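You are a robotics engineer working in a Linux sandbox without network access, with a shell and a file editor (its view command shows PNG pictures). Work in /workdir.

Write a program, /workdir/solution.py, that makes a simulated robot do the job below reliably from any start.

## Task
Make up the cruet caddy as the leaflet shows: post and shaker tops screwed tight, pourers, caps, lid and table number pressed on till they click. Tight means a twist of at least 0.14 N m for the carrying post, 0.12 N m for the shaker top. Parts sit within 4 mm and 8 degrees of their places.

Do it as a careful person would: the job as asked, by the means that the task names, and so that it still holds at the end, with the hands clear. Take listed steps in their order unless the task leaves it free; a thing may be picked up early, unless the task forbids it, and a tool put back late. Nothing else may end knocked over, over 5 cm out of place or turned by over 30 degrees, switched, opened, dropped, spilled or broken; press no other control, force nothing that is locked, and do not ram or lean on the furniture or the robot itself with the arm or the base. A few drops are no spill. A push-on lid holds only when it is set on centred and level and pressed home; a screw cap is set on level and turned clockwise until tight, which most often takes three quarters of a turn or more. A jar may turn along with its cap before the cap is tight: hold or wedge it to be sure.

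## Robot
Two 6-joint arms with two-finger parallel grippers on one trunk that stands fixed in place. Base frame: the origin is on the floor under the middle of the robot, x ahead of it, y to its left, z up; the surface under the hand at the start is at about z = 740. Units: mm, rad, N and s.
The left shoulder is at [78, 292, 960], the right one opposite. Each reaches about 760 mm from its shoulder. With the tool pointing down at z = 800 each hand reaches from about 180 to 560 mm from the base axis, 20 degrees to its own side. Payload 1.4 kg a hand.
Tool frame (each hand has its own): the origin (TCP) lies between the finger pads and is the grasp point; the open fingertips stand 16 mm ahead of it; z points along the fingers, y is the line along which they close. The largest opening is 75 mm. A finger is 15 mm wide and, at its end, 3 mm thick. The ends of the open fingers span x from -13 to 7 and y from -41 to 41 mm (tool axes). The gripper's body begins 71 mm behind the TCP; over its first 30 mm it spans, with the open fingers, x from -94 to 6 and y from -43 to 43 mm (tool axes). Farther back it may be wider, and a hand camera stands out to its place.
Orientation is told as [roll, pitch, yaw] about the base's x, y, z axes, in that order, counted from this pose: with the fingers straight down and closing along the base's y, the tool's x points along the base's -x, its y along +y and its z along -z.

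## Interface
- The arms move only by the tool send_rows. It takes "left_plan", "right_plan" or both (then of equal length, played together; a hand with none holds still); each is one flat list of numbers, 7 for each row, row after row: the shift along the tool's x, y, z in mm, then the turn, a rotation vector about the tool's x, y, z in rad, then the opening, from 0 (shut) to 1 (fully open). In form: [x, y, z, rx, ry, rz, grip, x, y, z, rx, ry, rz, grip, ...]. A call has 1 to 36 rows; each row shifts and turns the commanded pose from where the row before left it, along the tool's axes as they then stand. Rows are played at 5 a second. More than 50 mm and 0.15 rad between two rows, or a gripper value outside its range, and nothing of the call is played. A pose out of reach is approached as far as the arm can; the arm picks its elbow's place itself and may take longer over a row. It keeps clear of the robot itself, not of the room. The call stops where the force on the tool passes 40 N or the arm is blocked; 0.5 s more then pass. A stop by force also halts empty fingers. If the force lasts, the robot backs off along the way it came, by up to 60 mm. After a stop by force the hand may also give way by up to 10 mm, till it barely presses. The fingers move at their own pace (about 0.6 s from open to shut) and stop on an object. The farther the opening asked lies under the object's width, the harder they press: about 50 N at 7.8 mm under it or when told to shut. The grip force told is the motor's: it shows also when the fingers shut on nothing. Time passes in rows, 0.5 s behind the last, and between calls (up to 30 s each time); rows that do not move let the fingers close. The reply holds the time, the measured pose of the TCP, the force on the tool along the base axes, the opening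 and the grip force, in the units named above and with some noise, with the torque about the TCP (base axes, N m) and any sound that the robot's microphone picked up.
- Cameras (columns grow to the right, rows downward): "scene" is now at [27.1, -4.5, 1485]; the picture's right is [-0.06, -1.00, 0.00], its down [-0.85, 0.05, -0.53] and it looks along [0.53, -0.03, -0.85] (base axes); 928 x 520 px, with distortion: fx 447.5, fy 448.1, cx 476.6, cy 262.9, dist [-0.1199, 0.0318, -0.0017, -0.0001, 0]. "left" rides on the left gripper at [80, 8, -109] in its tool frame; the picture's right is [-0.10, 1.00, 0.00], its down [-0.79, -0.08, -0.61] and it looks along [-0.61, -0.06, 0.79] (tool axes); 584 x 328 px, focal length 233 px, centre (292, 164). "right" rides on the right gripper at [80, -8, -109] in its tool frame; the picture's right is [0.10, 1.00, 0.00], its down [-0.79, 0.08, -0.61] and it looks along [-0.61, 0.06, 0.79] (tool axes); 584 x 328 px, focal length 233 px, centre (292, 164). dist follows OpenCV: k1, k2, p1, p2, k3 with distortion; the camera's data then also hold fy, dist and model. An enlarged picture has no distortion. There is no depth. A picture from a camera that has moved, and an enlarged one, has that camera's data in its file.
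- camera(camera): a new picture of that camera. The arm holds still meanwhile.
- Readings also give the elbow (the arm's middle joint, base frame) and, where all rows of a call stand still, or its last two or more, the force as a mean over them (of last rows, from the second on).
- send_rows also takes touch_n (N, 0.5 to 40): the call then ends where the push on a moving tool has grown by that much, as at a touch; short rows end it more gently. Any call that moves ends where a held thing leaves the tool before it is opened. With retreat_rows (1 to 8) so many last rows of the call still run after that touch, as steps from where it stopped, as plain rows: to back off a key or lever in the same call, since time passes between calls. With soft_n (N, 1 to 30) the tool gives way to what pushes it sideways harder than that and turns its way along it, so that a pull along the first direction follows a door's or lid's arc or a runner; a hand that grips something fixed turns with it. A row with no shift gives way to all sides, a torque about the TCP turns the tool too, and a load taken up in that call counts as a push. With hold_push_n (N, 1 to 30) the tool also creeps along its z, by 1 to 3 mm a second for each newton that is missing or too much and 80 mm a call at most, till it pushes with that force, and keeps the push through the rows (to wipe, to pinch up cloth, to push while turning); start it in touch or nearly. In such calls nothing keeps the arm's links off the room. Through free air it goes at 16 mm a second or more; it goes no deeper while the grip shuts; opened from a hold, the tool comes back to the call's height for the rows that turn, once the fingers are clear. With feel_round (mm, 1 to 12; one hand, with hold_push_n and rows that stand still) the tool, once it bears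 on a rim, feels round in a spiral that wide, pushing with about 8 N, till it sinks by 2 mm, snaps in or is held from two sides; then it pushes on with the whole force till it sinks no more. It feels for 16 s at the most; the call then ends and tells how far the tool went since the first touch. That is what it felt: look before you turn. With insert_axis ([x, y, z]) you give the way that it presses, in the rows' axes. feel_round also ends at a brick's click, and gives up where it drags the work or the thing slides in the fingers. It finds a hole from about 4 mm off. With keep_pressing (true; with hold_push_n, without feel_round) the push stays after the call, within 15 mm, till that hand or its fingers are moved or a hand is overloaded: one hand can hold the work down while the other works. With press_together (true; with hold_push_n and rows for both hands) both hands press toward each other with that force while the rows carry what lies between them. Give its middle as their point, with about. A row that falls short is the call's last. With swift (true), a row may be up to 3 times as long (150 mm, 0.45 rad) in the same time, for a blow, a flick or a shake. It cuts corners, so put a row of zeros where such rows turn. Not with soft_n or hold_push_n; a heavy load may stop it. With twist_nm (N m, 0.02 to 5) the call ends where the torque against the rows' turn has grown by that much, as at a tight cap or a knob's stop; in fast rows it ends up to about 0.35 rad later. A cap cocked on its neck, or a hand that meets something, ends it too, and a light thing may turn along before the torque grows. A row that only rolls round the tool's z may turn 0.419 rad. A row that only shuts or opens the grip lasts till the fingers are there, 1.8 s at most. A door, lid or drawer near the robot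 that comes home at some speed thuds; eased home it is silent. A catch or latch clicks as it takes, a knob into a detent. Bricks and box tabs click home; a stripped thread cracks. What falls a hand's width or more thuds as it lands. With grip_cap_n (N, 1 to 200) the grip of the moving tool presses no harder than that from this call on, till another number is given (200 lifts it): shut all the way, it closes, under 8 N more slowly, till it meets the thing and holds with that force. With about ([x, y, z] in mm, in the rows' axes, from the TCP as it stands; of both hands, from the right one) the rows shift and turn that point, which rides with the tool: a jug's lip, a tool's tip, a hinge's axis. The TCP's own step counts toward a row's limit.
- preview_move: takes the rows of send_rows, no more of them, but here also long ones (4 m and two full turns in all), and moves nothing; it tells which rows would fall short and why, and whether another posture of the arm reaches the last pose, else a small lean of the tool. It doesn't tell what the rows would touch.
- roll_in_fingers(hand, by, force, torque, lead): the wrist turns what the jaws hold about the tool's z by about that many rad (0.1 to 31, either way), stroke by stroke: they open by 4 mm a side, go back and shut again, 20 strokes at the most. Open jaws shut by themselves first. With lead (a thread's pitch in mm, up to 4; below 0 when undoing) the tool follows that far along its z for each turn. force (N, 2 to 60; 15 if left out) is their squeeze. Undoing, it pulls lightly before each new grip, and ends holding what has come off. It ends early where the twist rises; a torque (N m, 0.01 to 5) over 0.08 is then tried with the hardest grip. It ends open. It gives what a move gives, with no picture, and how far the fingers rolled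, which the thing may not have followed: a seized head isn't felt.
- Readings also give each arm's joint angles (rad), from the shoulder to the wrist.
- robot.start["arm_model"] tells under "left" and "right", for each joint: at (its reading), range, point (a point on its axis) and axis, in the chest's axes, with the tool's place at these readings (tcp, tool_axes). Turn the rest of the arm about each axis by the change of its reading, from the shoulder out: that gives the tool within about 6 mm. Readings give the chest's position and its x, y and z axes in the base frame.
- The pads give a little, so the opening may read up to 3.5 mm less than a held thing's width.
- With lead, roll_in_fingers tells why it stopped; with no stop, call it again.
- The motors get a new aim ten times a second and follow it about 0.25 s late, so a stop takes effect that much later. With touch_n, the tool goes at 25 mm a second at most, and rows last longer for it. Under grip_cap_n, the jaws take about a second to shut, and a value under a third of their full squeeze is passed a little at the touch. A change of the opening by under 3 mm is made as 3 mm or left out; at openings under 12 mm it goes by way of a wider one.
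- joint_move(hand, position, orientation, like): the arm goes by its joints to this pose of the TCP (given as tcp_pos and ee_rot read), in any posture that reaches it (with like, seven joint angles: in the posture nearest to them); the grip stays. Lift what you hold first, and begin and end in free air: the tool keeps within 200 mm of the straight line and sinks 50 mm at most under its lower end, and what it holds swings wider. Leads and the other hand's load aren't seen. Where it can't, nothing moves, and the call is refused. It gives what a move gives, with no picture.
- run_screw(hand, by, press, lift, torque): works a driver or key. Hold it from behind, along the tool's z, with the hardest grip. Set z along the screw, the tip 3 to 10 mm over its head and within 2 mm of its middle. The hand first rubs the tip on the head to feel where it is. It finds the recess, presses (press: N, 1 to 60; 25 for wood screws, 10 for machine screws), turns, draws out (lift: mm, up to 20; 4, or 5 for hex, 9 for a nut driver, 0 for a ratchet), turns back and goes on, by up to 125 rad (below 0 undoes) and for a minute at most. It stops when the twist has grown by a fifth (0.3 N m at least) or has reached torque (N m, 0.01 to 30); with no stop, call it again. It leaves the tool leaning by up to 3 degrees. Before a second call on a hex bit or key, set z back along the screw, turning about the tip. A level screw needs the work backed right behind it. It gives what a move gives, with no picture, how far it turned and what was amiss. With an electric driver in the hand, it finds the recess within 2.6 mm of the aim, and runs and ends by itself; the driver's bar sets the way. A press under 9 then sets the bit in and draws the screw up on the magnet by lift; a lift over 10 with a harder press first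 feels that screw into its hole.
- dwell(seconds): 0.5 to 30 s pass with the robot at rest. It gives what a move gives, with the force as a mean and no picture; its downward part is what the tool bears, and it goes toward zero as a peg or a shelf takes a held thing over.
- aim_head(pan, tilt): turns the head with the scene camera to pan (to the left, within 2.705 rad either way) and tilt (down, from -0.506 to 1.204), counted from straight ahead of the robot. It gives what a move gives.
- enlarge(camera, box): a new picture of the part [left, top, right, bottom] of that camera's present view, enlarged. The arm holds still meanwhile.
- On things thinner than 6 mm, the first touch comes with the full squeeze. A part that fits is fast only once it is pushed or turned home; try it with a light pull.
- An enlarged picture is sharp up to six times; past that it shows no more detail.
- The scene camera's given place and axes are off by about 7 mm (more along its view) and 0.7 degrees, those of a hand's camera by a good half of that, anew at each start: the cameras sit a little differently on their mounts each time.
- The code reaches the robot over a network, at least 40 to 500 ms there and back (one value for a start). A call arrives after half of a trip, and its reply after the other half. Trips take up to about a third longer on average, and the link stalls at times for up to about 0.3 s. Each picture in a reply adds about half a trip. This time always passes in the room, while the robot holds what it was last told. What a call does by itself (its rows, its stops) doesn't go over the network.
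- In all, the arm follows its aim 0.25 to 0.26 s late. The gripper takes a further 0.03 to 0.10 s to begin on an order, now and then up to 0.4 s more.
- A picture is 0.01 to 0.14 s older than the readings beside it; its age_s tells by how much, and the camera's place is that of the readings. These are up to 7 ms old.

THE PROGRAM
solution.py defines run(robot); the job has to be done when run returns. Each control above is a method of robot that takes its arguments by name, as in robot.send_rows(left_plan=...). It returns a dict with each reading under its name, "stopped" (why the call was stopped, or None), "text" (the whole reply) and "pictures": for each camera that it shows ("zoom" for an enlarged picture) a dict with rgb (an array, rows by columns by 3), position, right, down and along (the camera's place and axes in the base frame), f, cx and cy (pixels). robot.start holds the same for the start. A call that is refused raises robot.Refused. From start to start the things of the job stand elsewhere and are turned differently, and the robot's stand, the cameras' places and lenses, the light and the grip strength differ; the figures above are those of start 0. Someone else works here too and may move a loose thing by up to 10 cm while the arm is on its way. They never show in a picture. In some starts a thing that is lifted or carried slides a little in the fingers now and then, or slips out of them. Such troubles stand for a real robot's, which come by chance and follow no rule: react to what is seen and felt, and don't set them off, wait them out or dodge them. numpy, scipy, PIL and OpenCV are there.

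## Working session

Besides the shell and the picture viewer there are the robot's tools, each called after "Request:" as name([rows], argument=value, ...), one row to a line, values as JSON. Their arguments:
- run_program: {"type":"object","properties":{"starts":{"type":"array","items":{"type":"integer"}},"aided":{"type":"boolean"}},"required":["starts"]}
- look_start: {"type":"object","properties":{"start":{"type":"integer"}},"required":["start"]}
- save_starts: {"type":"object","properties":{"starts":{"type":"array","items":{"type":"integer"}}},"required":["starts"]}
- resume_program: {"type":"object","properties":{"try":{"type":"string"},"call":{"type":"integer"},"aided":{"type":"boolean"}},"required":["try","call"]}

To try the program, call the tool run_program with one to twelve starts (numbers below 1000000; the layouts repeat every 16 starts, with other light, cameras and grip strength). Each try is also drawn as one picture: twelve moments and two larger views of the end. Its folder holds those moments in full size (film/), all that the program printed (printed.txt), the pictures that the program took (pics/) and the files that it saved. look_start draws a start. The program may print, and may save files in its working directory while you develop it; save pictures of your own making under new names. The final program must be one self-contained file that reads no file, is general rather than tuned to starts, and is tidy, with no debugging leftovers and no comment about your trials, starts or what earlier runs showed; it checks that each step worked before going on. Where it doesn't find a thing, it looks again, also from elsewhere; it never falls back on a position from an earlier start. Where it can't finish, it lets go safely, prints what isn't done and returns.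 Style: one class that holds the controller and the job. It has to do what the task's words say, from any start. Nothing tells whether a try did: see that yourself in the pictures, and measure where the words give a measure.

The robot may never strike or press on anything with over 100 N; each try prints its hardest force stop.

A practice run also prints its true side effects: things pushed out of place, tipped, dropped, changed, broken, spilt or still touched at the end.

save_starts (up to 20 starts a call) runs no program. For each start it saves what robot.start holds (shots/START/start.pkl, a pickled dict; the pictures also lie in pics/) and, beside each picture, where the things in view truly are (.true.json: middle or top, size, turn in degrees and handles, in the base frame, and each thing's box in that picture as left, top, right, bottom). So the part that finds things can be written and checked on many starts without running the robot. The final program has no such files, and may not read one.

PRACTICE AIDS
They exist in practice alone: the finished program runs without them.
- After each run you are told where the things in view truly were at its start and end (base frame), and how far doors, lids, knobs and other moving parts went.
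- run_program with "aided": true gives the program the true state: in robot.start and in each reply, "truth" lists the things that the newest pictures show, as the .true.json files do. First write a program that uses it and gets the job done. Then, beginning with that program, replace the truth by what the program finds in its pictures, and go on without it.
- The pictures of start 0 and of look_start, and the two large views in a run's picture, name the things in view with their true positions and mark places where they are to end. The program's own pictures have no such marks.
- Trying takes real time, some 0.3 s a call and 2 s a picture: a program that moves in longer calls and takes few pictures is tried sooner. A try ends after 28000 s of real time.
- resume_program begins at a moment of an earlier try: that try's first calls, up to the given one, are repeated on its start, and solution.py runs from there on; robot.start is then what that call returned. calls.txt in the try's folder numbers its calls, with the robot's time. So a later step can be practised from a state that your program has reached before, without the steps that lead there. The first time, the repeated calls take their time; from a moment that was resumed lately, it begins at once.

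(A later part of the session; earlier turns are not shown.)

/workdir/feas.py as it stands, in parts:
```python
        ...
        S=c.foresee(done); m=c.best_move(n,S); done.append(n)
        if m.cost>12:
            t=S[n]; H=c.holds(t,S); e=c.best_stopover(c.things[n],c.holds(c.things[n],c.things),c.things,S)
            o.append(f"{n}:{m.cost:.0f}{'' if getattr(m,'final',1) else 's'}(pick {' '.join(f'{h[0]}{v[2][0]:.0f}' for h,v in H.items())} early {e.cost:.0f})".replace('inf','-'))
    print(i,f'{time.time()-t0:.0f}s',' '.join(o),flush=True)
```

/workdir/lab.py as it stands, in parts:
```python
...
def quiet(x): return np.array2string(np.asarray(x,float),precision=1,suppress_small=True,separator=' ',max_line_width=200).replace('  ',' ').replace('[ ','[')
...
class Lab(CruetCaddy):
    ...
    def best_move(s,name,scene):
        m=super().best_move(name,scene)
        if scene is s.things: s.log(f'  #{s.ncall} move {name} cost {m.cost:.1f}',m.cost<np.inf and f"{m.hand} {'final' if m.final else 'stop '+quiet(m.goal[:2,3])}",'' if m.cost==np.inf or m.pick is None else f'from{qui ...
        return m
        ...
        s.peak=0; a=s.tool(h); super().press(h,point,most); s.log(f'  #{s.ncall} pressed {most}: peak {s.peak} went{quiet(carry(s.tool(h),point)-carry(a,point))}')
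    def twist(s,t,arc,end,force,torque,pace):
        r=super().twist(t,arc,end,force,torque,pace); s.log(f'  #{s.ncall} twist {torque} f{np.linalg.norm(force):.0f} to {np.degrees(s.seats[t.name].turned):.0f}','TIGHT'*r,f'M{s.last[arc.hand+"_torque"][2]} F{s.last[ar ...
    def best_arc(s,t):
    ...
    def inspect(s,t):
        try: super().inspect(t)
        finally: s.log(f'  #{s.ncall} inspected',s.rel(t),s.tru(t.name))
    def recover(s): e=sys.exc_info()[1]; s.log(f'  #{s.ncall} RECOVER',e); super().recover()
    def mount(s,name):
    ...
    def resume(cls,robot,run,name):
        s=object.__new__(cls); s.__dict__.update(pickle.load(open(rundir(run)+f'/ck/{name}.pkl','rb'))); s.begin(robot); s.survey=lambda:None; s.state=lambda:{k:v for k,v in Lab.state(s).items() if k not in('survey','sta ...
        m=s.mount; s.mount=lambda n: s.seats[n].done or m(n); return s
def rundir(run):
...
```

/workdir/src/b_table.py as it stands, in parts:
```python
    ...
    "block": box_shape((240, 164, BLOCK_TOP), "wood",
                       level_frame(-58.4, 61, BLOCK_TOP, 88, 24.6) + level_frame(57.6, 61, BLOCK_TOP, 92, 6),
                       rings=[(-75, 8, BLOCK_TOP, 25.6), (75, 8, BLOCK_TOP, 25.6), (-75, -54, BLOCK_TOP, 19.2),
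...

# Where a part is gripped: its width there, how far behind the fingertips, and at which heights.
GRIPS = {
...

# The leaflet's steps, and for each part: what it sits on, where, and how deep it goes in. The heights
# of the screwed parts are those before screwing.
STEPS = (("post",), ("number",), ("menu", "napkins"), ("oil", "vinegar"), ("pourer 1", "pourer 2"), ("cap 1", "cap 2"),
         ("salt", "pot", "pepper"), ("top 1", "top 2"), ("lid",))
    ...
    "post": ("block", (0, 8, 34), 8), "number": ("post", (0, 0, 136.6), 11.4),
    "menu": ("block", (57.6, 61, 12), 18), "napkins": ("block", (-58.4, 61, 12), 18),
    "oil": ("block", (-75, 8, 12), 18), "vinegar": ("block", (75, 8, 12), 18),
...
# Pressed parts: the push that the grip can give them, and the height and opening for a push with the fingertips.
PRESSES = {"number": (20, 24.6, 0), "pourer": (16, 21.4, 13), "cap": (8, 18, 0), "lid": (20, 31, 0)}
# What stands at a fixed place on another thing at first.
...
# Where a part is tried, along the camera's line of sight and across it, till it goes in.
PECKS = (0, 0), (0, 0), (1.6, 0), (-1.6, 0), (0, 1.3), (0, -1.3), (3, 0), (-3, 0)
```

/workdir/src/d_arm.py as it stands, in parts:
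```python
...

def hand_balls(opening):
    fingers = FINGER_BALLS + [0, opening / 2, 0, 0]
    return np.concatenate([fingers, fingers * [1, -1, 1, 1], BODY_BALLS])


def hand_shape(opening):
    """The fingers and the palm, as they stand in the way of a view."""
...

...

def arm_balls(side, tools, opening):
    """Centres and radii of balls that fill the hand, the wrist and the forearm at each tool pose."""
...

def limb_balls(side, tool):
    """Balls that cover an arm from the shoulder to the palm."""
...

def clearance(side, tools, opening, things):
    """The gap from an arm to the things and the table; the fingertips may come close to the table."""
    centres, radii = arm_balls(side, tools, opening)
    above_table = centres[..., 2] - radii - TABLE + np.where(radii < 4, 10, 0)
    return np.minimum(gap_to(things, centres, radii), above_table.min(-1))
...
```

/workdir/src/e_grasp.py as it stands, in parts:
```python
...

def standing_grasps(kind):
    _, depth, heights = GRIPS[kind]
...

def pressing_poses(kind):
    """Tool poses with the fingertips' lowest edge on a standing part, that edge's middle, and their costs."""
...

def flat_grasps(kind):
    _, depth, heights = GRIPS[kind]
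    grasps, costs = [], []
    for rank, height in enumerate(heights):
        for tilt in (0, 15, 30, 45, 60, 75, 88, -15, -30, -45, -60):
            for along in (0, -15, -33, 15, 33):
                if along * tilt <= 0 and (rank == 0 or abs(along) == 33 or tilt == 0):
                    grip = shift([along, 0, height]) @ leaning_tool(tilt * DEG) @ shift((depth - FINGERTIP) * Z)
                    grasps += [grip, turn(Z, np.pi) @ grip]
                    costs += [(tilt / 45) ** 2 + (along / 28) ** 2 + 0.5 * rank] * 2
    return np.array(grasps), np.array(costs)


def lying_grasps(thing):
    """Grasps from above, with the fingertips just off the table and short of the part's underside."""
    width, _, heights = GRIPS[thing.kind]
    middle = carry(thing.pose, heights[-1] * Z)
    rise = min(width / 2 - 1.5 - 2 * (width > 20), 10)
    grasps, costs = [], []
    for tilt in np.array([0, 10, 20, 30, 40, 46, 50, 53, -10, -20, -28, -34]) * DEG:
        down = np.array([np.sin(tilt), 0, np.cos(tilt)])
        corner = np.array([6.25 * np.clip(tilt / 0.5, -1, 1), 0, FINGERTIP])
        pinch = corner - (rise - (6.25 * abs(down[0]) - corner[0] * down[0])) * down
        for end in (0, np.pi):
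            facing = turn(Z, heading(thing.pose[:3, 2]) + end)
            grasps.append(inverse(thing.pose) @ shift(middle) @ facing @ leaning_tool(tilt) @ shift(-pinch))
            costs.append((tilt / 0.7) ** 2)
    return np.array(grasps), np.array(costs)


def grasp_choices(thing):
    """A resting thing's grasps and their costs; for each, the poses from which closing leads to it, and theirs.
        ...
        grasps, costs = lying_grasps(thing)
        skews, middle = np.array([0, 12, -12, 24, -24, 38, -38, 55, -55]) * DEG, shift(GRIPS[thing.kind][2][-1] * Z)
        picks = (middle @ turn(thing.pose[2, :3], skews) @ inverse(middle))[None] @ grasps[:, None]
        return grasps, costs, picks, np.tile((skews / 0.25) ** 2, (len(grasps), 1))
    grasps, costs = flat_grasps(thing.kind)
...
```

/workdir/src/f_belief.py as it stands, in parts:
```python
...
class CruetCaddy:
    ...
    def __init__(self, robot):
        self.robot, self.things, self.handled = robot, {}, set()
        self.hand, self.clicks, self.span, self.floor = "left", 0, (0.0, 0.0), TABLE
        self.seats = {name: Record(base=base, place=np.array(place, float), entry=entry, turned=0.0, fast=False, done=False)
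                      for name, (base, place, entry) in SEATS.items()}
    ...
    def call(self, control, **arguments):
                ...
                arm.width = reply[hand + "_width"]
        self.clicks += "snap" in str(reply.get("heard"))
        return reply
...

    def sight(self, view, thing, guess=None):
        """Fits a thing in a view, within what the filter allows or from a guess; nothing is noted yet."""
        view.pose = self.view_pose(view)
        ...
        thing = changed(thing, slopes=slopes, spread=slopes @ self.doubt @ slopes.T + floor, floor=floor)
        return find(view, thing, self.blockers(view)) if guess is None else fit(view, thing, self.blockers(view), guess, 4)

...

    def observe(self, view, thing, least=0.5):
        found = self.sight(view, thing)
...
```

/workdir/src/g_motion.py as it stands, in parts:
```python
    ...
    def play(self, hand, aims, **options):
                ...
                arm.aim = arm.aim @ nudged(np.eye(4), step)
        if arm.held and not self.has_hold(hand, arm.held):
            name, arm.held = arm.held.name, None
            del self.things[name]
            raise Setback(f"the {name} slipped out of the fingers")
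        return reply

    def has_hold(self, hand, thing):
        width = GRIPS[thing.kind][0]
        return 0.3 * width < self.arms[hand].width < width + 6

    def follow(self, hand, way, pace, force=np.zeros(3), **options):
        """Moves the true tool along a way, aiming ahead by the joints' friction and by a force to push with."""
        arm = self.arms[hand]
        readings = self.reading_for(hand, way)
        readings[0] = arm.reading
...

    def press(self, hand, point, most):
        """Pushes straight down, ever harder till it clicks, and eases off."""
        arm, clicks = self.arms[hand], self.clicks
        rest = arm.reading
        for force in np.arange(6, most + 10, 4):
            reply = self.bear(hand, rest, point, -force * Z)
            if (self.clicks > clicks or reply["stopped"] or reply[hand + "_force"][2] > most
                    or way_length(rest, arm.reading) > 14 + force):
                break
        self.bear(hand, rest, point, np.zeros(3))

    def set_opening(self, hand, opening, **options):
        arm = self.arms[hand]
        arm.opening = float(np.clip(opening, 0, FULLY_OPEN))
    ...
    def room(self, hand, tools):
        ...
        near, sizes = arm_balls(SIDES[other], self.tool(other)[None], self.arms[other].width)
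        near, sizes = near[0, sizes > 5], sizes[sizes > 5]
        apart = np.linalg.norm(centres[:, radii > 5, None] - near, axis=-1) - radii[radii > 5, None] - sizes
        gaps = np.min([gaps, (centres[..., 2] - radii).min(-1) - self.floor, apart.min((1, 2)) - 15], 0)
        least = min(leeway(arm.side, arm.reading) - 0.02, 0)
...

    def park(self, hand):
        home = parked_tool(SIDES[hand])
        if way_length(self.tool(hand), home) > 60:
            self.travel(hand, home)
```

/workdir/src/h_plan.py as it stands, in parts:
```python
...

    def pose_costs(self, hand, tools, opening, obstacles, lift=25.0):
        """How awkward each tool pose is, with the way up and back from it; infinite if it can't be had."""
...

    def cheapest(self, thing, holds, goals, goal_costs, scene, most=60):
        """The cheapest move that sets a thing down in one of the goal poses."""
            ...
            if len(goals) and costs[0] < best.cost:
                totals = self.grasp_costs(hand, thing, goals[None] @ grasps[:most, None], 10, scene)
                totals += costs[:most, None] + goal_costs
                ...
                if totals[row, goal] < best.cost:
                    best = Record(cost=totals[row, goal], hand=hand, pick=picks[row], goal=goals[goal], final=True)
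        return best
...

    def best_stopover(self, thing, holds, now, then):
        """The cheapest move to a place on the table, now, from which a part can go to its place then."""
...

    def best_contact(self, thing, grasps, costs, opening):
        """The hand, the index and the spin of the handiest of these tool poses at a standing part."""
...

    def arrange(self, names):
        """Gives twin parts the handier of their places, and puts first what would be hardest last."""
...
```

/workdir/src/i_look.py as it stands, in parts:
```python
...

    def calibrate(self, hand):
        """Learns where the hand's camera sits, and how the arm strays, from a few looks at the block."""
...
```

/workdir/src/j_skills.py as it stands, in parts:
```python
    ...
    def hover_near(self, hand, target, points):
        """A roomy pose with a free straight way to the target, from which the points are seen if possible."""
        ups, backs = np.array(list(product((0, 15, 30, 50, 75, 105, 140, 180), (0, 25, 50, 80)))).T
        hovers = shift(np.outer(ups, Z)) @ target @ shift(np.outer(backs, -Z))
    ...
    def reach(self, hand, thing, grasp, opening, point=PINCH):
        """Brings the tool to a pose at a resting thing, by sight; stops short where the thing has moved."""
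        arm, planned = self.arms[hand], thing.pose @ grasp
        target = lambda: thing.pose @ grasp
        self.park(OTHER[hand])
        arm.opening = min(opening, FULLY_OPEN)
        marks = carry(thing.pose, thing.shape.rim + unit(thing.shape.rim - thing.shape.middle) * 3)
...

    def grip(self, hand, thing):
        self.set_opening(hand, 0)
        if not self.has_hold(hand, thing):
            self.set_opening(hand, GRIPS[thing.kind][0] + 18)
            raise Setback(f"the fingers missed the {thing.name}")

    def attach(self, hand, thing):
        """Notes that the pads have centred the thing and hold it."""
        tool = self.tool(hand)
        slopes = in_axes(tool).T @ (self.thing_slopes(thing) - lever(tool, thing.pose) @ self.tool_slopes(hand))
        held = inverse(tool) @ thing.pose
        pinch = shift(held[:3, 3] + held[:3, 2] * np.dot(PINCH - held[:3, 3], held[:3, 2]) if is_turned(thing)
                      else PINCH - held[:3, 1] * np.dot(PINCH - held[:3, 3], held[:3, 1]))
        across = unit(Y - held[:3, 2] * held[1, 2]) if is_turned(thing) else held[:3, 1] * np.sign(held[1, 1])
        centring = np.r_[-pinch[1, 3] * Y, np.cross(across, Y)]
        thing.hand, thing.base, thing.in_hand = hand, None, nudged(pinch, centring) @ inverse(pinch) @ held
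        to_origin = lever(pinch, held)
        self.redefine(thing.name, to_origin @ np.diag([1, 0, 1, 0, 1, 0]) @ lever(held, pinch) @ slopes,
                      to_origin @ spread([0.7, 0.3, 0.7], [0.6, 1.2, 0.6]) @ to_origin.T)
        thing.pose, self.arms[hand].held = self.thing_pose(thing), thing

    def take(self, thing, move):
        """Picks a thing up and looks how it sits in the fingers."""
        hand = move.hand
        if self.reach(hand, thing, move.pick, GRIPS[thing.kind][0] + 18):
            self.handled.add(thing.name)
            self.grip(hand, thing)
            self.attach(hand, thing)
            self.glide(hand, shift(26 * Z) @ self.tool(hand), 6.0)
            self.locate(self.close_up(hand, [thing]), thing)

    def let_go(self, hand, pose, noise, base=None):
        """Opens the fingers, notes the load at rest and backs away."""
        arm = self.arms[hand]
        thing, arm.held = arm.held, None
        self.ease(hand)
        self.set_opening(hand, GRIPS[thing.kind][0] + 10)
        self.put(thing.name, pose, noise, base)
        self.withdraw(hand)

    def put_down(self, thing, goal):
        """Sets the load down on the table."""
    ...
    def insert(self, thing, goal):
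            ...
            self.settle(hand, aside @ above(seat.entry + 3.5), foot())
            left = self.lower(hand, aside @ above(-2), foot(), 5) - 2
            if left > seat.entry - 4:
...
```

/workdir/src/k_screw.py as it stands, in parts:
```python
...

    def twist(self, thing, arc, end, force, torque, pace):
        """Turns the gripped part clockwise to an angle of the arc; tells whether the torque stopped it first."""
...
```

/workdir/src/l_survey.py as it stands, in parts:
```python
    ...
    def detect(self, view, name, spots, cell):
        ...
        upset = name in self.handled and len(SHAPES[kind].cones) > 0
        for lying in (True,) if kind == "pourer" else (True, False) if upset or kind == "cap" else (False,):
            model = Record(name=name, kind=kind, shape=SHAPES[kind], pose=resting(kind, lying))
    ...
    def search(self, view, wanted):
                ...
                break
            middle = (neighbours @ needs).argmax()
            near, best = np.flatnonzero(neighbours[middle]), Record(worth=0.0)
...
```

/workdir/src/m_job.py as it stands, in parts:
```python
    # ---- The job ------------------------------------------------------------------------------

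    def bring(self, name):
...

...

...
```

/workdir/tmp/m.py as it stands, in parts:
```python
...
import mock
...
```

```bash
cd /workdir; cat > tmp/e.py <<'E'
from ed import sub
import re
def cut(f,a,b,new):
    p='/workdir/'+f; s=open(p).read(); i=s.index(a); j=s.index(b,i) if b else len(s); open(p,'w').write(s[:i]+new+s[j:])
T='src/b_table.py'
sub(T,'level_frame(-58.4, 61, BLOCK_TOP, 88, 24.6)','level_frame(-57.2, 61, BLOCK_TOP, 88, 24.6)')
sub(T,'(-58.4, 61, 12)','(-57.0, 61, 12)')
cut(T,'# Where a part is gripped','\n\n# The leaflet','''# Where a part may be gripped: at which height, how far behind the fingertips, and how little that is liked.
CRUET_GRIPS = (60, 14, 0), (50, 14, 0.5), (104.5, 8, 5)
SHAKER_GRIPS = (39, 10, 0), (34, 10, 0.5)
GRIPS = {
    "oil": CRUET_GRIPS, "vinegar": CRUET_GRIPS, "salt": SHAKER_GRIPS, "pepper": SHAKER_GRIPS,
    "pot": ((37, 10, 0), (33, 10, 0.5)), "lid": ((18, 10, 0), (22, 10, 0.5)), "top": ((12.5, 7, 0),),
    "number": ((13, 9, 0), (16, 9, 0.5)), "post": ((123, 13, 0),), "pourer": ((16, 7, 0), (41, 7, 3)),
    "cap": ((10, 7, 0), (5, 7, 2), (14, 7, 2)), "menu": ((108, 14, 0), (90, 14, 0.5)), "napkins": ((70, 14, 0), (58, 14, 0.5)),
}
# How a part may wait on the table, standing (False) or lying (True), if not just standing.
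RESTS = {"menu": (), "post": (), "pourer": (True,), "cap": (False, True)}''')
sub(T,'"pourer": (16, 21.4, 13)','"pourer": (8, 21.4, 13)')
sub(T,'PECKS = (0, 0), (0, 0), (1.6, 0), (-1.6, 0), (0, 1.3), (0, -1.3), (3, 0), (-3, 0)',
 'PECKS = ((0, 0), (0, 0), (1.5, 0), (-1.5, 0), (0, 1.3), (0, -1.3), (1.8, 1.4), (-1.8, -1.4), (1.8, -1.4), (-1.8, 1.4),\n         (3.2, 0), (-3.2, 0))')
A='src/d_arm.py'
cut(A,'\n\ndef hand_balls','def hand_shape','''HAND_BALLS = np.concatenate([FINGER_BALLS, FINGER_BALLS * [1, -1, 1, 1], BODY_BALLS])
BALL_SIDES = np.repeat([1, -1, 0], [len(FINGER_BALLS), len(FINGER_BALLS), len(BODY_BALLS)])


def hand_balls(tools, openings):
    """Centres of the hand's balls at each tool pose."""
    half_gaps = tools[:, :3, 1] * np.reshape(openings, (-1, 1)) / 2
    return carry(tools, HAND_BALLS[:, :3]) + BALL_SIDES[:, None] * half_gaps[:, None]


''')
cut(A,'def arm_balls','def limb_balls','''def arm_balls(side, tools, openings):
    """Centres and radii of balls that fill the hand, the wrist and the forearm at each tool pose."""
    arm = posture(side, tools)
    elbow, wrist, knuckle = arm.pivots[:, 2], arm.pivots[:, 3], arm.pivots[:, 4]
    links = [knuckle + 45 * arm.axes[:, 4], knuckle - 30 * arm.axes[:, 4]]
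    links += [wrist + (elbow - wrist) * share for share in (0, 0.25, 0.5, 0.75, 1)]
    return (np.concatenate([hand_balls(tools, openings), np.stack(links, 1)], 1),
            np.r_[HAND_BALLS[:, 3], 48, 35, 50, 55, 60, 60, 60])


def gaps_between(centres, radii, others, sizes):
    """For each set of balls, its gap to one other set."""
    return (np.linalg.norm(centres[:, :, None] - others, axis=-1) - radii[:, None] - sizes).min((1, 2))


''')
sub(A,'def clearance(side, tools, opening, things):','def clearance(side, tools, openings, things):')
sub(A,'centres, radii = arm_balls(side, tools, opening)\n    above','centres, radii = arm_balls(side, tools, openings)\n    above')
G='src/e_grasp.py'
cut(G,'def standing_grasps','def pressing_poses','''def girth(shape, grasps):
    """How wide a part is between the pads."""
    if not len(shape.cones):
        return np.full(grasps.shape[:-2], np.ptp(shape.rim[:, 1]))
    r0, z0, r1, z1 = shape.cones.T
    heights = np.clip(carry(grasps, PINCH)[..., 2:], 0, shape.height)
    near = (np.maximum(z0, z1) > heights - 3) & (np.minimum(z0, z1) < heights + 3)
    return 2 * np.where(near, np.maximum(r0, r1), 0).max(-1)


def sound_grasps(kind, grasps, costs):
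    """Those of the grasps, with their costs, in which only the pads touch the part."""
    grasps, part = np.array(grasps), Record(pose=np.eye(4), shape=SHAPES[kind])
    sound = gap_to([part], hand_balls(grasps, girth(part.shape, grasps)), HAND_BALLS[:, 3]) > -2.5
    return grasps[sound], np.array(costs)[sound]


def standing_grasps(kind):
    grasps, costs = [], []
    for (height, depth, cost), tilt in product(GRIPS[kind], (0, 10, 20, 30, 40, 48, 54, 60, 68, 76, -15, -30)):
        if height > np.hypot(depth, 6.5):
            grasps.append(shift(height * Z) @ leaning_tool(tilt * DEG) @ shift((depth - FINGERTIP) * Z))
            costs.append((tilt / 35) ** 2 + cost)
    return sound_grasps(kind, grasps, costs)


''')
cut(G,'def flat_grasps','def grasp_choices','''def flat_grasps(kind):
    grasps, costs = [], []
    for (height, depth, cost), tilt, along in product(GRIPS[kind], (0, 15, 30, 45, 60, 75, 88, -15, -30, -45, -60),
                                                      (0, -15, -33, 15, 33)):
        if along * tilt <= 0 and (cost == 0 or abs(along) == 33 or tilt == 0):
            grip = shift([along, 0, height]) @ leaning_tool(tilt * DEG) @ shift((depth - FINGERTIP) * Z)
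            grasps += [grip, turn(Z, np.pi) @ grip]
            costs += [(tilt / 45) ** 2 + (along / 28) ** 2 + cost] * 2
    return sound_grasps(kind, grasps, costs)


def lying_grasps(thing):
    """Grasps from above, with the fingertips just off the table and short of the part's underside."""
    radius = thing.shape.rim[:, 0].max()
    rise = min(radius - 1.5 - 2 * (radius > 10), 10)
    tilts = np.array([0, 10, 20, 30, 40, 46, 50, 53, -10, -20, -28, -34]) * DEG
    grasps, costs = [], []
    for (height, _, cost), tilt, end in product(GRIPS[thing.kind], tilts, (0, np.pi)):
        down = np.array([np.sin(tilt), 0, np.cos(tilt)])
        corner = np.array([6.25 * np.clip(tilt / 0.5, -1, 1), 0, FINGERTIP])
        pinch = corner - (rise - (6.25 * abs(down[0]) - corner[0] * down[0])) * down
        facing = shift(carry(thing.pose, height * Z)) @ turn(Z, heading(thing.pose[:3, 2]) + end)
        grasps.append(inverse(thing.pose) @ facing @ leaning_tool(tilt) @ shift(-pinch))
        costs.append((tilt / 0.7) ** 2 + cost)
    return sound_grasps(thing.kind, grasps, costs)


''')
sub(G,'''        skews, middle = np.array([0, 12, -12, 24, -24, 38, -38, 55, -55]) * DEG, shift(GRIPS[thing.kind][2][-1] * Z)
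        picks = (middle @ turn(thing.pose[2, :3], skews) @ inverse(middle))[None] @ grasps[:, None]
        return grasps, costs, picks, np.tile((skews / 0.25) ** 2, (len(grasps), 1))''','''        skews, middles = np.array([0, 12, -12, 22, -22, 32, -32, 42, -42]) * DEG, shift(carry(grasps, PINCH) * Z)[:, None]
        picks = middles @ turn(thing.pose[2, :3], skews) @ inverse(middles) @ grasps[:, None]
        return grasps, costs, picks, np.tile((skews / 0.22) ** 2, (len(grasps), 1))''')
B='src/f_belief.py'
sub(B,'''        self.hand, self.clicks, self.span, self.floor = "left", 0, (0.0, 0.0), TABLE
        self.seats = {name: Record(base=base, place=np.array(place, float), entry=entry, turned=0.0, fast=False, done=False)''',
'''        self.hand, self.clicked, self.span, self.floor = "left", False, (0.0, 0.0), TABLE
        self.target, self.shunned = None, []
        self.seats = {name: Record(base=base, place=np.array(place, float), entry=entry, turned=0.0, tight=False, done=False)''')
sub(B,'self.clicks += "snap" in str(reply.get("heard"))','self.clicked |= "snap" in str(reply.get("heard"))')
sub(B,'''    def sight(self, view, thing, guess=None):
        """Fits a thing in a view, within what the filter allows or from a guess; nothing is noted yet."""''','''    def sight(self, view, thing):
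        """Fits a thing in a view, within what the filter allows; nothing is noted yet."""''')
sub(B,'return find(view, thing, self.blockers(view)) if guess is None else fit(view, thing, self.blockers(view), guess, 4)','return find(view, thing, self.blockers(view))')
cut(B,'    def observe',None,'''    def observe(self, view, thing):
        found = self.sight(view, thing)
        if found and found.support > 0.5 and found.surprise < 30:
            self.accept(view, found)

''')
M='src/g_motion.py'
cut(M,'        if arm.held and not self.has_hold','    def follow','''        if arm.held and not self.has_hold(hand, arm.held):
            thing, arm.held = arm.held, None
            self.put(thing.name, thing.rest, spread([3, 3, 0.3], [0.2, 0.2, 4]))
            raise Setback(f"the {thing.name} slipped out of the fingers")
        return reply

    def width_at(self, hand, thing):
        """How wide a thing is where a hand's pads are."""
        return float(girth(thing.shape, inverse(thing.pose) @ self.tool(hand)))

    def has_hold(self, hand, thing):
        return 1.3 < self.arms[hand].width < self.width_at(hand, thing) + 7

''')
cut(M,'    def press(self','    def set_opening','''    def press(self, hand, point, most):
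        """Pushes straight down, ever harder till it clicks, and eases off."""
        arm = self.arms[hand]
        rest = arm.reading
        for force in np.arange(6, most + 10, 4):
            if self.clicked:
                break
            reply = self.bear(hand, rest, point, -force * Z)
            if reply["stopped"] or reply[hand + "_force"][2] > most or way_length(rest, arm.reading) > 14 + force:
                break
        self.bear(hand, rest, point, np.zeros(3))

''')
sub(M,'''        near, sizes = near[0, sizes > 5], sizes[sizes > 5]
        apart = np.linalg.norm(centres[:, radii > 5, None] - near, axis=-1) - radii[radii > 5, None] - sizes
        gaps = np.min([gaps, (centres[..., 2] - radii).min(-1) - self.floor, apart.min((1, 2)) - 15], 0)''',
'''        apart = gaps_between(centres[:, radii > 5], radii[radii > 5], near[0, sizes > 5], sizes[sizes > 5])
        gaps = np.min([gaps, (centres[..., 2] - radii).min(-1) - self.floor, apart - 12], 0)''')
cut(M,'    def park(self',None,'''    def park(self, hand):
        """Takes a hand aside, out of the head's view; a load stays upright."""
        home, load = parked_tool(SIDES[hand]), self.arms[hand].held
        if load and is_upright(load):
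            homes = shift(home[:3, 3]) @ SPINS @ shift(-inverse(load.in_hand)[:3, 3]) @ inverse(load.in_hand)
            home = homes[leeway(SIDES[hand], homes).argmax()]
        if way_length(self.tool(hand), home) > 60:
            self.travel(hand, home)

''')
P='src/h_plan.py'
cut(P,'    def pose_costs','    def cheapest','''    def pose_costs(self, hand, tools, openings, obstacles, lift=25.0):
        """How awkward each tool pose is, with the way up and back from it; infinite if it can't be had."""
        flat, openings = tools.reshape(-1, 4, 4), np.broadcast_to(openings, tools.shape[:-2]).ravel()
        costs, gaps = np.zeros(len(flat)), np.full(len(flat), np.inf)
        for up in {0.0, lift}:
            live = np.flatnonzero(costs < np.inf)
            readings = self.reading_for(hand, shift(up * Z) @ flat[live], 1)
            margin, sway = leeway(SIDES[hand], readings), posture(SIDES[hand], readings).angles[:, 4] - np.pi / 2
            cramped = 0.4 / np.clip(margin + 0.03, 0.03, 0.4) - 1 + 0.5 * sway ** 2
            costs[live] = np.where(margin < 0.01, np.inf, np.maximum(costs[live], cramped))
        for up, back in {(0.0, 0.0), (lift, 0.0), (lift, 1.6 * lift)}:
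            for live in np.array_split(np.flatnonzero((costs < np.inf) & (gaps > 1.5)), len(flat) // 1000 + 1):
                if len(live):
                    gap = clearance(SIDES[hand], shift(up * Z) @ flat[live] @ shift(-back * Z), openings[live], obstacles)
                    gaps[live] = np.minimum(gaps[live], gap)
        costs += np.where(gaps < 1.5, np.inf, 10 * np.maximum(1 - gaps / 14, 0) ** 2)
        for failed in self.shunned:
            costs += 5 * np.exp(-(way_length(flat, failed) / 70) ** 2)
        return costs.reshape(tools.shape[:-2])

    def grasp_costs(self, hand, thing, poses, grasps, play, scene):
        """Costs of grasps of a thing in the given poses, with the fingers open by so much play."""
        obstacles = [other for other in scene.values() if other.name != thing.name]
        return self.pose_costs(hand, poses @ grasps, girth(thing.shape, grasps) + play, obstacles)

    def holds(self, thing, scene):
        """The ways to get hold of a thing, for each hand that can: grasps, picking poses and costs."""
        if thing.hand:
            return {thing.hand: (inverse(thing.in_hand)[None], [None], np.zeros(1))}
        grasps, costs, picks, extras = grasp_choices(thing)
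        holds = {}
        for hand in SIDES:
            totals = self.grasp_costs(hand, thing, thing.pose, picks, 18, scene) + extras + costs[:, None]
            usable = [i for i in np.argsort(totals.min(1)) if totals[i].min() < np.inf]
            if usable:
                holds[hand] = grasps[usable], picks[usable, totals[usable].argmin(1)], totals[usable].min(1)
        return holds

    def last_grasps(self, hand, thing, rest, scene):
        """The best few grasps, with their costs, that take a part from a resting pose to its place."""
        goals, goal_costs = self.goals(thing.name, scene)
        grasps, costs = grasp_choices(changed(thing, pose=rest))[:2]
        costs = costs + (self.grasp_costs(hand, thing, goals, grasps[:, None], 10, scene) + goal_costs).min(1)
        return [(grasps[i], costs[i]) for i in np.argsort(costs)[:8] if costs[i] < np.inf]

''')
sub(P,'totals = self.grasp_costs(hand, thing, goals[None] @ grasps[:most, None], 10, scene)','totals = self.grasp_costs(hand, thing, goals, grasps[:most, None], 10, scene)')
sub(P,'goal=goals[goal], final=True)','goal=goals[goal], to="place")')
cut(P,'    def best_stopover','    def best_contact','''    def best_stopover(self, thing, holds, scene):
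        """The cheapest move to a spot on the table from which a part can go to its place."""
        best, spots = Record(cost=np.inf), self.free_spots(thing, scene)
        for lying in RESTS.get(thing.kind, (False,)) if len(spots) and holds else ():
            rest = resting(thing.kind, lying)
            if lying and abs(thing.rest[2, 2]) < 0.5:
                rest = rest @ turn(Z, heading(rest[2, :3]) - heading(thing.rest[2, :3]))
            stops = shift(spots - TABLE * Z)[:, None] @ SPINS[::2] @ rest
            onward = np.full(stops.shape[:2], 200.0)
            for hand in SIDES:
                for grasp, cost in self.last_grasps(hand, thing, rest, scene):
                    onward = np.minimum(onward, cost + self.grasp_costs(hand, thing, stops, grasp, 18, scene))
            if is_turned(thing) and not lying:
                onward[:] = onward.min(1, keepdims=True)
            move = self.cheapest(thing, holds, stops.reshape(-1, 4, 4), onward.ravel() + 4 + 2 * lying, scene, 10)
            best = changed(move, to="table") if move.cost < best.cost else best
        return best

    def best_handover(self, thing, holds, scene):
        """The cheapest move to a spot in the air where the other hand takes a flat part over."""
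        spots = np.array(list(product((330, 420), (-120, 0, 120), (830, 900))))
        meetings, options = (shift(spots)[:, None] @ SPINS[::2]).reshape(-1, 4, 4), []
        for hand, (grasps, picks, costs) in holds.items():
            giving = self.grasp_costs(hand, thing, meetings, grasps[:20, None], 18, scene) + costs[:20, None]
            for onward, cost in self.last_grasps(OTHER[hand], thing, np.eye(4), scene):
                apart = gaps_between(hand_balls(grasps[:20], 30), HAND_BALLS[:, 3], hand_balls(onward[None], 30)[0],
                                     HAND_BALLS[:, 3])
                totals = giving + cost + 6 + self.grasp_costs(OTHER[hand], thing, meetings, onward, 18, scene)
                options += [Record(cost=row.min() + 3 * max(2 - gap / 20, 0), hand=hand, pick=pick, grasp=grasp,
                                   goal=meetings[row.argmin()], onward=onward, to="hand")
                            for row, gap, pick, grasp in zip(totals, apart, picks, grasps) if gap > 22]
        for move in sorted(options, key=lambda option: option.cost):
            centres, radii = arm_balls(SIDES[move.hand], (move.goal @ move.grasp)[None], 30)
            others = arm_balls(-SIDES[move.hand], (move.goal @ move.onward)[None], 30)[0][0]
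            load = shape_balls(thing.shape)
            if gaps_between(centres, radii, others, radii)[0] > 22 and gap_to(
                    [other for other in scene.values() if other.name != thing.name],
                    carry(move.goal, load[:, :3])[None], load[:, 3])[0] > 35:
                return move
        return Record(cost=np.inf)

    def best_move(self, name, scene):
        """The next move of a part: to its place, or by way of the table or the other hand if that is much easier."""
        thing = scene[name]
        holds = self.holds(thing, scene)
        moves = [self.cheapest(thing, holds, *self.goals(name, scene), scene)]
        if moves[0].cost > 6:
            moves.append((self.best_handover if thing.kind == "menu" else self.best_stopover)(thing, holds, scene))
        return min(moves, key=lambda move: move.cost)

''')
cut(P,'    def best_contact','    def arrange','''    def best_contact(self, thing, grasps, costs, openings):
        """The hand, the index and the spin of the handiest of these tool poses at a standing part."""
        obstacles = [other for other in self.things.values() if other.name != thing.name]
        tools = (thing.pose @ SPINS)[None] @ grasps[:, None]
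        totals = np.array([self.pose_costs(hand, tools, openings[:, None], obstacles, 12.0) for hand in SIDES])
        if totals.min() == np.inf:
            raise Setback(f"no hand gets at the {thing.name}")
        hand, index, spin = np.unravel_index((totals + costs[:, None]).argmin(), totals.shape)
        return list(SIDES)[hand], index, SPINS[spin]

    def best_arc(self, thing):
        """The hand and grasp that turn a standing part farthest in one stroke; the stroke's ends and its way in."""
        obstacles = [other for other in self.things.values() if other.name != thing.name]
        grasps, own_costs = standing_grasps(thing.kind)
        tools = (levelled(thing.pose) @ turn(Z, np.arange(72) * 5 * DEG))[None] @ grasps[:, None]
        best, opening = Record(worth=0.0), girth(thing.shape, grasps[0]) + 10
        for hand in SIDES:
            costs, entries = (np.tile(self.pose_costs(hand, tools, opening, obstacles, lift), 2) for lift in (0.0, 25.0))
            for index, limit in product(range(len(grasps)), (1.5, 3.0, 5.0, 9.0)):
                for first, after in np.flatnonzero(np.diff(np.r_[0, costs[index] < limit, 0])).reshape(-1, 2):
                    steps = np.arange(max(first, after - 41), after)
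                    row, entry = costs[index, steps], entries[index, steps] + 0.02 * (after - steps)
                    worth = (len(row) - 3) / (4 + own_costs[index] + row.mean() + 0.5 * row.max() + 0.3 * entry.min())
                    if worth > best.worth:
                        start, end, way_in = steps[[-1, 0, entry.argmin()]] * 5 * DEG
                        best = Record(worth=worth, hand=hand, grasp=grasps[index], opening=opening, start=start, end=end,
                                      way_in=way_in)
        if not best.worth:
            raise Setback(f"no hand has room to turn the {thing.name}")
        return best

''')
L='src/i_look.py'
sub(L,'    def calibrate(self, hand):','''    def go_to_see(self, points, needs, distances):
        """Brings a hand's camera to where it shows what is needed most; tells which of the points it shows."""
        best = Record(worth=0.0, seen=np.zeros(len(points), bool))
        for hand in SIDES:
            for tool in self.viewpoints(hand, np.average(points, 0, needs), distances, 35)[:25]:
                seen = in_sight(self.hand_view(hand, tool), points, self.things.values())
                if needs[seen].sum() > best.worth and not self.arms[hand].held:
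                    best = Record(worth=needs[seen].sum(), hand=hand, tool=tool, seen=seen)
        if best.worth:
            self.park(OTHER[best.hand])
            self.travel(best.hand, best.tool)
        return best.seen

    def calibrate(self, hand):''')
S='src/l_survey.py'
cut(S,'            middle = (neighbours','    def survey','''            near = np.flatnonzero(neighbours[(neighbours @ needs).argmax()])
            seen = near[self.go_to_see(points[near] + 8 * Z, needs[near], (110, 330))]
            needs[near] *= 0.6
            if len(seen):
                self.see_landmarks(self.picture(self.hand), ("block", "stand", "menu", "napkins", "oil", "vinegar"))
                self.scan(self.picture(self.hand, np.concatenate([points[seen] - 20 * X, points[seen] + 60 * Z]), 3.0),
                          np.unique(np.round(points[seen] / 50), axis=0) * [50, 50, 0] + TABLE * Z, 55)
                needs[seen] *= 0.1

''')
sub(S,'''        for lying in (True,) if kind == "pourer" else (True, False) if upset or kind == "cap" else (False,):''','''        for lying in (False, True) if upset else RESTS.get(kind) or (False,):''')
K='src/j_skills.py'
sub(K,'''        ups, backs = np.array(list(product((0, 15''','''        self.target = target
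        ups, backs = np.array(list(product((0, 15''')
sub(K,'''        """Brings the tool to a pose at a resting thing, by sight; stops short where the thing has moved."""''','''        """Brings the tool to a pose at a thing, by sight; stops short where the thing has moved."""''')
sub(K,'''        self.park(OTHER[hand])
        arm.opening = min''','''        if not thing.hand:
            self.park(OTHER[hand])
        arm.opening = min''')
cut(K,'    def grip(self','    def put_down','''    def grip(self, hand, thing):
        opening = self.arms[hand].opening
        self.set_opening(hand, 0)
        if not self.has_hold(hand, thing):
            self.set_opening(hand, opening)
            raise Setback(f"the fingers missed the {thing.name}")

    def attach(self, hand, thing):
        """Notes that the pads hold a thing and have centred it; too wide an opening tells that it is still askew."""
        tool = self.tool(hand)
        slopes = in_axes(tool).T @ (self.thing_slopes(thing) - lever(tool, thing.pose) @ self.tool_slopes(hand))
        held = inverse(tool) @ thing.pose
        pinch = shift(held[:3, 3] + held[:3, 2] * np.dot(PINCH - held[:3, 3], held[:3, 2]) if is_turned(thing)
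                      else PINCH - held[:3, 1] * np.dot(PINCH - held[:3, 3], held[:3, 1]))
        across = unit(Y - held[:3, 2] * held[1, 2]) if is_turned(thing) else held[:3, 1] * np.sign(held[1, 1])
        askew = max(self.arms[hand].width - self.width_at(hand, thing) - 0.5, 0) / 10
        centring = np.r_[-pinch[1, 3] * Y, unit(np.cross(across, Y)) * max(angle_between(across, Y) - askew, 0)]
        thing.hand, thing.base, thing.in_hand = hand, None, nudged(pinch, centring) @ inverse(pinch) @ held
        to_origin = lever(pinch, held)
        noise = spread(np.array([0.7, 0.3, 0.7]) + 3 * askew, np.array([0.6, 1.2, 0.6]) + 18 * askew)
        self.redefine(thing.name, to_origin @ np.diag([1, 0, 1, 0, 1, 0]) @ lever(held, pinch) @ slopes,
                      to_origin @ noise @ to_origin.T)
        thing.pose, self.arms[hand].held = self.thing_pose(thing), thing

    def take(self, thing, move):
        """Picks a thing up and looks how it sits in the fingers."""
        hand = move.hand
        if self.reach(hand, thing, move.pick, girth(thing.shape, move.pick) + 18):
            self.handled.add(thing.name)
            thing.rest = thing.pose
            self.grip(hand, thing)
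            self.attach(hand, thing)
            self.glide(hand, shift(26 * Z) @ self.tool(hand), 6.0)
            self.locate(self.close_up(hand, [thing]), thing)

    def hand_over(self, thing, move):
        """Holds the load out and has the other hand take it."""
        giver, taker = move.hand, OTHER[move.hand]
        self.travel(giver, move.goal @ move.grasp)
        self.see_landmarks(self.picture(giver))
        self.locate(self.close_up(giver, [thing]), thing, (1, 4, 12))
        if self.reach(taker, thing, move.onward, girth(thing.shape, move.onward) + 18):
            self.grip(taker, thing)
            self.attach(taker, thing)
            self.arms[giver].held = None
            self.set_opening(giver, self.arms[giver].width + 22)
            self.withdraw(giver)
            self.locate(self.close_up(taker, [thing]), thing, (1, 4, 12))
        self.park(OTHER[thing.hand])

    def let_go(self, hand, pose, noise, base=None):
        """Opens the fingers, notes the load at rest and backs away."""
        arm = self.arms[hand]
        thing, arm.held = arm.held, None
        self.ease(hand)
        self.set_opening(hand, arm.width + 11)
        self.put(thing.name, pose, noise, base)
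        self.withdraw(hand)

''')
cut(K,'            left = self.lower(hand, aside',None,'''            for steered in (5, 0, 0):
                left = self.lower(hand, aside @ above(-2), foot(), steered) - 2
                if self.clicked or left < min(seat.entry - 4, 8):
                    return
                self.press(hand, foot(), 6)
                if left + step_between(thing.pose, base.pose @ place)[2] < 1.5:
                    break
            if self.clicked:
                return
            self.ease(hand)
            self.glide(hand, shift((seat.entry + 5 - left) * Z) @ self.tool(hand), 4.0)
            self.jostle(self.things["block"], BLOCK_SLIDE)
        raise Setback(f"the {thing.name} does not go in")

    def set_in_place(self, thing, goal):
        """Puts the load in its place, and presses it home if the grip can."""
        hand, seat = thing.hand, self.seats[thing.name]
        place = inverse(self.things[seat.base].pose) @ goal
        seat.turned, seat.tight, self.clicked = 0.0, False, False
        self.insert(thing, goal)
        if thing.kind in PRESSES and not self.clicked:
            self.press(hand, thing.in_hand[:3, 3], PRESSES[thing.kind][0])
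        self.jostle(self.things["block"], BLOCK_SLIDE)
        self.let_go(hand, self.things[seat.base].pose @ place, spread([0.8, 0.8, 1.0], 1.5), seat.base)

    def offset(self, thing):
        """A part's pose as told from its seat."""
        return inverse(self.seat_pose(thing.name, self.things)) @ thing.pose

    def sits(self, thing):
        off, lowest = self.offset(thing), -THREADS.get(thing.kind, (0, 0))[1] - 4
        return np.hypot(*off[:2, 3]) < 5 and lowest < off[2, 3] < 5 and angle_between(off[:3, 2], Z) < 9 * DEG

    def inspect(self, thing):
        """Checks by sight, from up to three sides, that a part sits in its place; if not, it is a loose part again."""
        seen = []
        for side in range(3):
            if side:
                points = carry(thing.pose, thing.shape.rim + 5 * unit(thing.shape.rim - thing.shape.middle))
                self.go_to_see(points, np.ones(len(points)), (60, 200))
            self.see_landmarks(self.picture(self.hand))
            seen += [self.locate(self.close_up(camera, [thing], 15), thing, (0, 4, 12)) for camera in (self.hand, "scene")]
            if True in seen[-2:] and self.sits(thing):
                return
        if False in seen and True not in seen:
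            self.forget(thing)
        elif not self.sits(thing):
            thing.base = None
        if not self.is_seated(thing.name):
            raise Setback(f"the {thing.name} does not sit in its place")

    def press_home(self, thing, gripped):
        """Presses a part that sits loose till it clicks: with the fingertips, or gripped anew."""
        if gripped:
            grasps, costs = standing_grasps(thing.kind)
            points, openings = np.tile(PINCH, (len(grasps), 1)), girth(thing.shape, grasps) + 12
        else:
            grasps, points, costs = pressing_poses(thing.kind)
            openings = np.full(len(grasps), PRESSES[thing.kind][2])
        hand, index, spin = self.best_contact(thing, grasps, costs, openings)
        grasp, point, opening = spin @ grasps[index], points[index], openings[index]
        if not self.reach(hand, thing, shift((0 if gripped else 4) * Z) @ grasp, opening, point):
            raise Setback(f"the {thing.name} has moved")
        if gripped:
            self.grip(hand, thing)
        else:
            self.lower(hand, shift(-8 * Z) @ thing.pose @ grasp, point, 3)
        self.press(hand, point, 32)
        self.ease(hand)
        self.set_opening(hand, opening)
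        self.jostle(self.things["block"], BLOCK_SLIDE)
        self.withdraw(hand)

''')
C='src/k_screw.py'
cut(C,'    def twist(self',None,'''    def twist(self, thing, arc, force, torque, pace):
        """Turns the gripped part clockwise to the end of the arc; tells whether the torque stopped it first."""
        hand, seat, (pitch, length) = arc.hand, self.seats[thing.name], THREADS[thing.kind]
        start = self.arc_angle(thing, arc)
        self.bear(hand, self.arms[hand].reading, PINCH, force)
        way = self.circle(thing, arc, start, arc.end)
        way = shift((self.tool(hand)[2, 3] - way[0, 2, 3]) * Z) @ way
        stopped = self.follow(hand, way, pace, force, twist_nm=torque)["stopped"]
        before, seat.turned = seat.turned, seat.turned + start - self.arc_angle(thing, arc)
        sunk = np.minimum(np.array([before, seat.turned]) * pitch / (2 * np.pi), length)
        thing.pose = shift((sunk[0] - sunk[1]) * Z) @ thing.pose
        return "torque" in str(stopped)

    def stroke(self, thing, arc, late, again):
        """One stroke, so many rad after the thread should have ended; tells whether the torque stopped it.

        Near the end a shaker is wedged in its hole, so that it does not turn along.
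        """
        hand, force, torque = arc.hand, -12.0 * Z, 0.3 if again else 0.2
        if thing.kind == "top":
            torque = 0.2 if late < 5 else 0.16
            if late + arc.start - arc.end > -0.6:
                force = -16 * Z + 5 * unit((self.things["block"].pose[:3, 3] - thing.pose[:3, 3]) * [1, 1, 0])
        self.follow(hand, self.circle(thing, arc, self.arc_angle(thing, arc), arc.start), 24.0)
        self.see_landmarks(self.picture(hand))
        self.locate(self.close_up(hand, [thing], 15), thing, (0, 3))
        self.settle(hand, self.circle(thing, arc, arc.start, arc.end)[0], PINCH, 0.9)
        self.grip(hand, thing)
        stopped = self.twist(thing, arc, force, torque, 8.0 if again else 14.0)
        self.ease(hand)
        self.set_opening(hand, arc.opening)
        self.jostle(self.things["block"], BLOCK_SLIDE)
        self.jostle(thing, spread(0.4, 0.3))
        return stopped

    def screw(self, thing):
        """Turns a part that sits on its thread clockwise till the torque has stopped two strokes running."""
        seat, (pitch, length), arc = self.seats[thing.name], THREADS[thing.kind], self.best_arc(thing)
        whole, stops = 2 * np.pi * length / pitch, 0
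        if not self.reach(arc.hand, thing, turn(Z, arc.way_in) @ arc.grasp, arc.opening):
            raise Setback(f"the {thing.name} has moved")
        for _ in range(int((max(whole - seat.turned, 0) + 7) / (arc.start - arc.end)) + 4):
            stops = stops + 1 if self.stroke(thing, arc, seat.turned - whole, stops > 0) else 0
            seat.tight = stops >= 2 and seat.turned > whole - 0.35
            if seat.tight:
                break
        self.follow(arc.hand, self.circle(thing, arc, self.arc_angle(thing, arc), arc.way_in), 24.0)
        self.withdraw(arc.hand)
        self.jostle(thing, spread([0, 0, 1.5], 0))
        if not seat.tight:
            self.inspect(thing)
            if self.offset(thing)[2, 3] > -0.4 * length:
                thing.base = None
                raise Setback(f"the {thing.name} has not taken the thread")
            seat.tight = stops >= 2 and self.offset(thing)[2, 3] < 1.2 - length

''')
J='src/m_job.py'
open('/workdir/'+J,'w').write('''    # ---- The job ------------------------------------------------------------------------------

    def bring(self, name):
        """Takes a part to its place, by way of the table or the other hand where one grasp won't do."""
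        for count in range(12):
            if count == 0 or not self.things[name].hand:
                self.take_stock([name])
            if name not in self.things:
                raise Setback(f"the {name} is not to be found")
            thing, move = self.things[name], self.best_move(name, self.things)
            if move.cost > 200:
                raise Setback(f"no hand can bring the {name} to its place")
            if not thing.hand:
                self.take(thing, move)
            elif move.to == "hand":
                self.hand_over(thing, move)
            elif move.to == "table":
                self.put_down(thing, move.goal)
            else:
                return self.set_in_place(thing, move.goal)
        raise Setback(f"the {name} did not get to its place")

    def unload(self, thing):
        """Sets the load down on a free spot, or else where it came from."""
        move = self.best_stopover(thing, self.holds(thing, self.things), self.things)
        self.put_down(thing, move.goal if move.cost < np.inf else thing.rest)

    def recover(self, keep_load=False):
        """Takes the push off, lets go of what needn't be held and parks both hands."""
        for hand, arm in [*self.arms.items()] * 3:
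            try:
                if way_length(self.tool(hand), parked_tool(arm.side)) > 60 or arm.held:
                    self.ease(hand)
                    if arm.held and not keep_load:
                        self.unload(arm.held)
                    if not arm.held and arm.opening < arm.width:
                        self.set_opening(hand, arm.width + 11)
                    self.park(hand)
            except (Setback, self.robot.Refused) as setback:
                print(setback)

    def is_fast(self, name):
        kind = KINDS[name]
        return self.seats[name].tight if kind in THREADS else self.clicked or kind not in PRESSES

    def mount(self, name):
        """Does all for one part, trying again in another way after a setback."""
        self.clicked, self.shunned, presses = False, [], 0
        for _ in range(10):
            try:
                self.target = None
                if not self.is_seated(name):
                    self.bring(name)
                elif not self.is_fast(name) and KINDS[name] in THREADS:
                    self.screw(self.things[name])
                elif not self.is_fast(name):
                    presses += 1
                    self.press_home(self.things[name], gripped=presses % 3 == 0)
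                self.inspect(self.things[name])
                if self.is_fast(name):
                    self.seats[name].done = True
                    return
            except (Setback, self.robot.Refused) as setback:
                print(f"{name}: {setback}")
                if self.target is not None:
                    self.shunned.append(self.target)
                self.recover(keep_load=len(self.shunned) % 2 == 1 or RESTS.get(KINDS[name]) == ())
        self.recover()

    def work_through(self):
        """Takes the leaflet's steps in their order, as far as each part gets to its place."""
        for step in STEPS:
            for name in self.arrange([name for name in step if not self.seats[name].done]):
                self.mount(name)
                if not self.is_seated(name):
                    return

    def review(self):
        """Looks whether all that was done still holds."""
        for name, seat in self.seats.items():
            thing = self.things.get(name)
            try:
                if seat.done and thing and self.locate(self.close_up("scene", [thing], 15), thing, (0,)) is False:
                    self.inspect(thing)
            except (Setback, self.robot.Refused) as setback:
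                print(setback)
            seat.done = seat.done and self.is_seated(name)
            self.recover()

    def make_up(self):
        for _ in range(3):
            try:
                self.survey()
                break
            except (Setback, self.robot.Refused) as setback:
                print(setback)
        undone = list(self.seats)
        for _ in range(2):
            if undone and "block" in self.things:
                self.work_through()
                self.recover()
                self.review()
                undone = [name for name, seat in self.seats.items() if not seat.done]
        print("Not done: " + ", ".join(undone) if undone else "The caddy is made up.")
''')
# lab
sub('lab.py',"f\"{m.hand} {'final' if m.final else 'stop '+quiet(m.goal[:2,3])}\"","f\"{m.hand} {m.to} {quiet(m.goal[:2,3])*(m.to!='place')}\"")
sub('lab.py',"tilt {tilt(scene[name].pose@m.pick)}')","tilt {tilt(scene[name].pose@m.pick)} z{carry(m.pick,PINCH)[2]:.0f}')")
sub('lab.py',"""    def twist(s,t,arc,end,force,torque,pace):
        r=super().twist(t,arc,end,force,torque,pace);""","""    def twist(s,t,arc,force,torque,pace):
        r=super().twist(t,arc,force,torque,pace);""")
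sub('lab.py',"""    def recover(s): e=sys.exc_info()[1]; s.log(f'  #{s.ncall} RECOVER',e); super().recover()""","""    def recover(s,keep_load=False): e=sys.exc_info()[1]; e and s.log(f'  #{s.ncall} RECOVER',e); super().recover(keep_load)
    def work_through(s):
        if getattr(s,'passed',0): return
        s.passed=1
        for step in STEPS:
            for name in s.arrange([n for n in step if not s.seats[n].done]):
                if s.seats[name].base=='block' or s.is_seated(s.seats[name].base): s.mount(name)
        s.log(f'== review #{s.ncall}')""")
sub('lab.py',"finally: s.log(f'  #{s.ncall} inspected',s.rel(t),s.tru(t.name))","finally: s.log(f'  #{s.ncall} inspected',t.name,s.rel(t),s.tru(t.name))")
sub('lab.py',"""s.state=lambda:{k:v for k,v in Lab.state(s).items() if k not in('survey','state','mount')}
        m=s.mount; s.mount=lambda n: s.seats[n].done or m(n); return s""","""s.passed=0; s.state=lambda:{k:v for k,v in Lab.state(s).items() if k not in('survey','state')}; return s""")
sub('tmp/m.py',"s.clicks+=a[2]>10;","s.clicked|=a[2]>10;")
sub('tmp/m.py',"    def screw_push(s,t,late): super().screw_push(t,late); return np.zeros(3)\n","")
sub('tmp/m.py',"""def twist(s,t,arc,end,f,tq,pace): return super().twist(t,arc,max(end,s.arc_angle(t,arc)-.5) if s.seats[t.name].turned>(24 if t.kind=='post' else 13) else end,f,tq,pace) or""","""def twist(s,t,arc,f,tq,pace): return super().twist(t,arc,f*0,tq,pace) or""")
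sub('feas.py',"e=c.best_stopover(c.things[n],c.holds(c.things[n],c.things),c.things,S)","")
sub('feas.py',"{'' if getattr(m,'final',1) else 's'}","{getattr(m,'to','-')[0]}")
sub('feas.py'," early {e.cost:.0f}","")
sub('feas.py',"m.cost>12","m.cost>9")
E
./py tmp/e.py; grep -n 'GRIPS\[\|\.fast\|\.clicks\|\.final' src/*.py lab.py | cut -c1-150; (./py feas.py 0 1 2 3 4 5 6 7 > tmp/f1.txt & ./py feas.py 8 9 10 11 12 13 14 15 > tmp/f2.txt; wait; cat tmp/f1.txt tmp/f2.txt)
```

```text
src/e_grasp.py:40:    for (height, depth, cost), tilt in product(GRIPS[kind], (0, 10, 20, 30, 40, 48, 54, 60, 68, 76, -15, -30)):
src/e_grasp.py:56:    for (height, depth, cost), tilt, along in product(GRIPS[kind], (0, 15, 30, 45, 60, 75, 88, -15, -30, -45, -60),
src/e_grasp.py:71:    for (height, _, cost), tilt, end in product(GRIPS[thing.kind], tilts, (0, np.pi)):
0 3s pourer 2:14t(pick r5)
1 3s 
2 4s cap 2:12t(pick r4)
3 4s napkins:10p(pick l6 r6) pourer 2:10p(pick r1) cap 2:10t(pick l20 r2)
4 3s menu:9p(pick l5 r9) pourer 2:9t(pick r0)
5 5s pourer 2:10t(pick l10 r1) cap 1:16p(pick l15 r11)
6 5s pourer 1:--(pick ) pourer 2:10t(pick r1) pot:9p(pick l5)
7 5s pourer 2:10t(pick r0)
8 3s menu:19h(pick r3) cap 1:--(pick ) cap 2:11t(pick r3)
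9 4s pourer 1:11t(pick r1)
10 3s menu:16p(pick l5 r5) napkins:13t(pick l8 r0) pourer 2:12t(pick r3) cap 1:10t(pick r2)
11 5s cap 1:10t(pick r2) cap 2:11t(pick r3)
12 3s cap 2:10t(pick r2)
13 4s pourer 2:21p(pick r17) top 2:14p(pick l11)
14 4s vinegar:9p(pick l0 r10)
15 2s 
```

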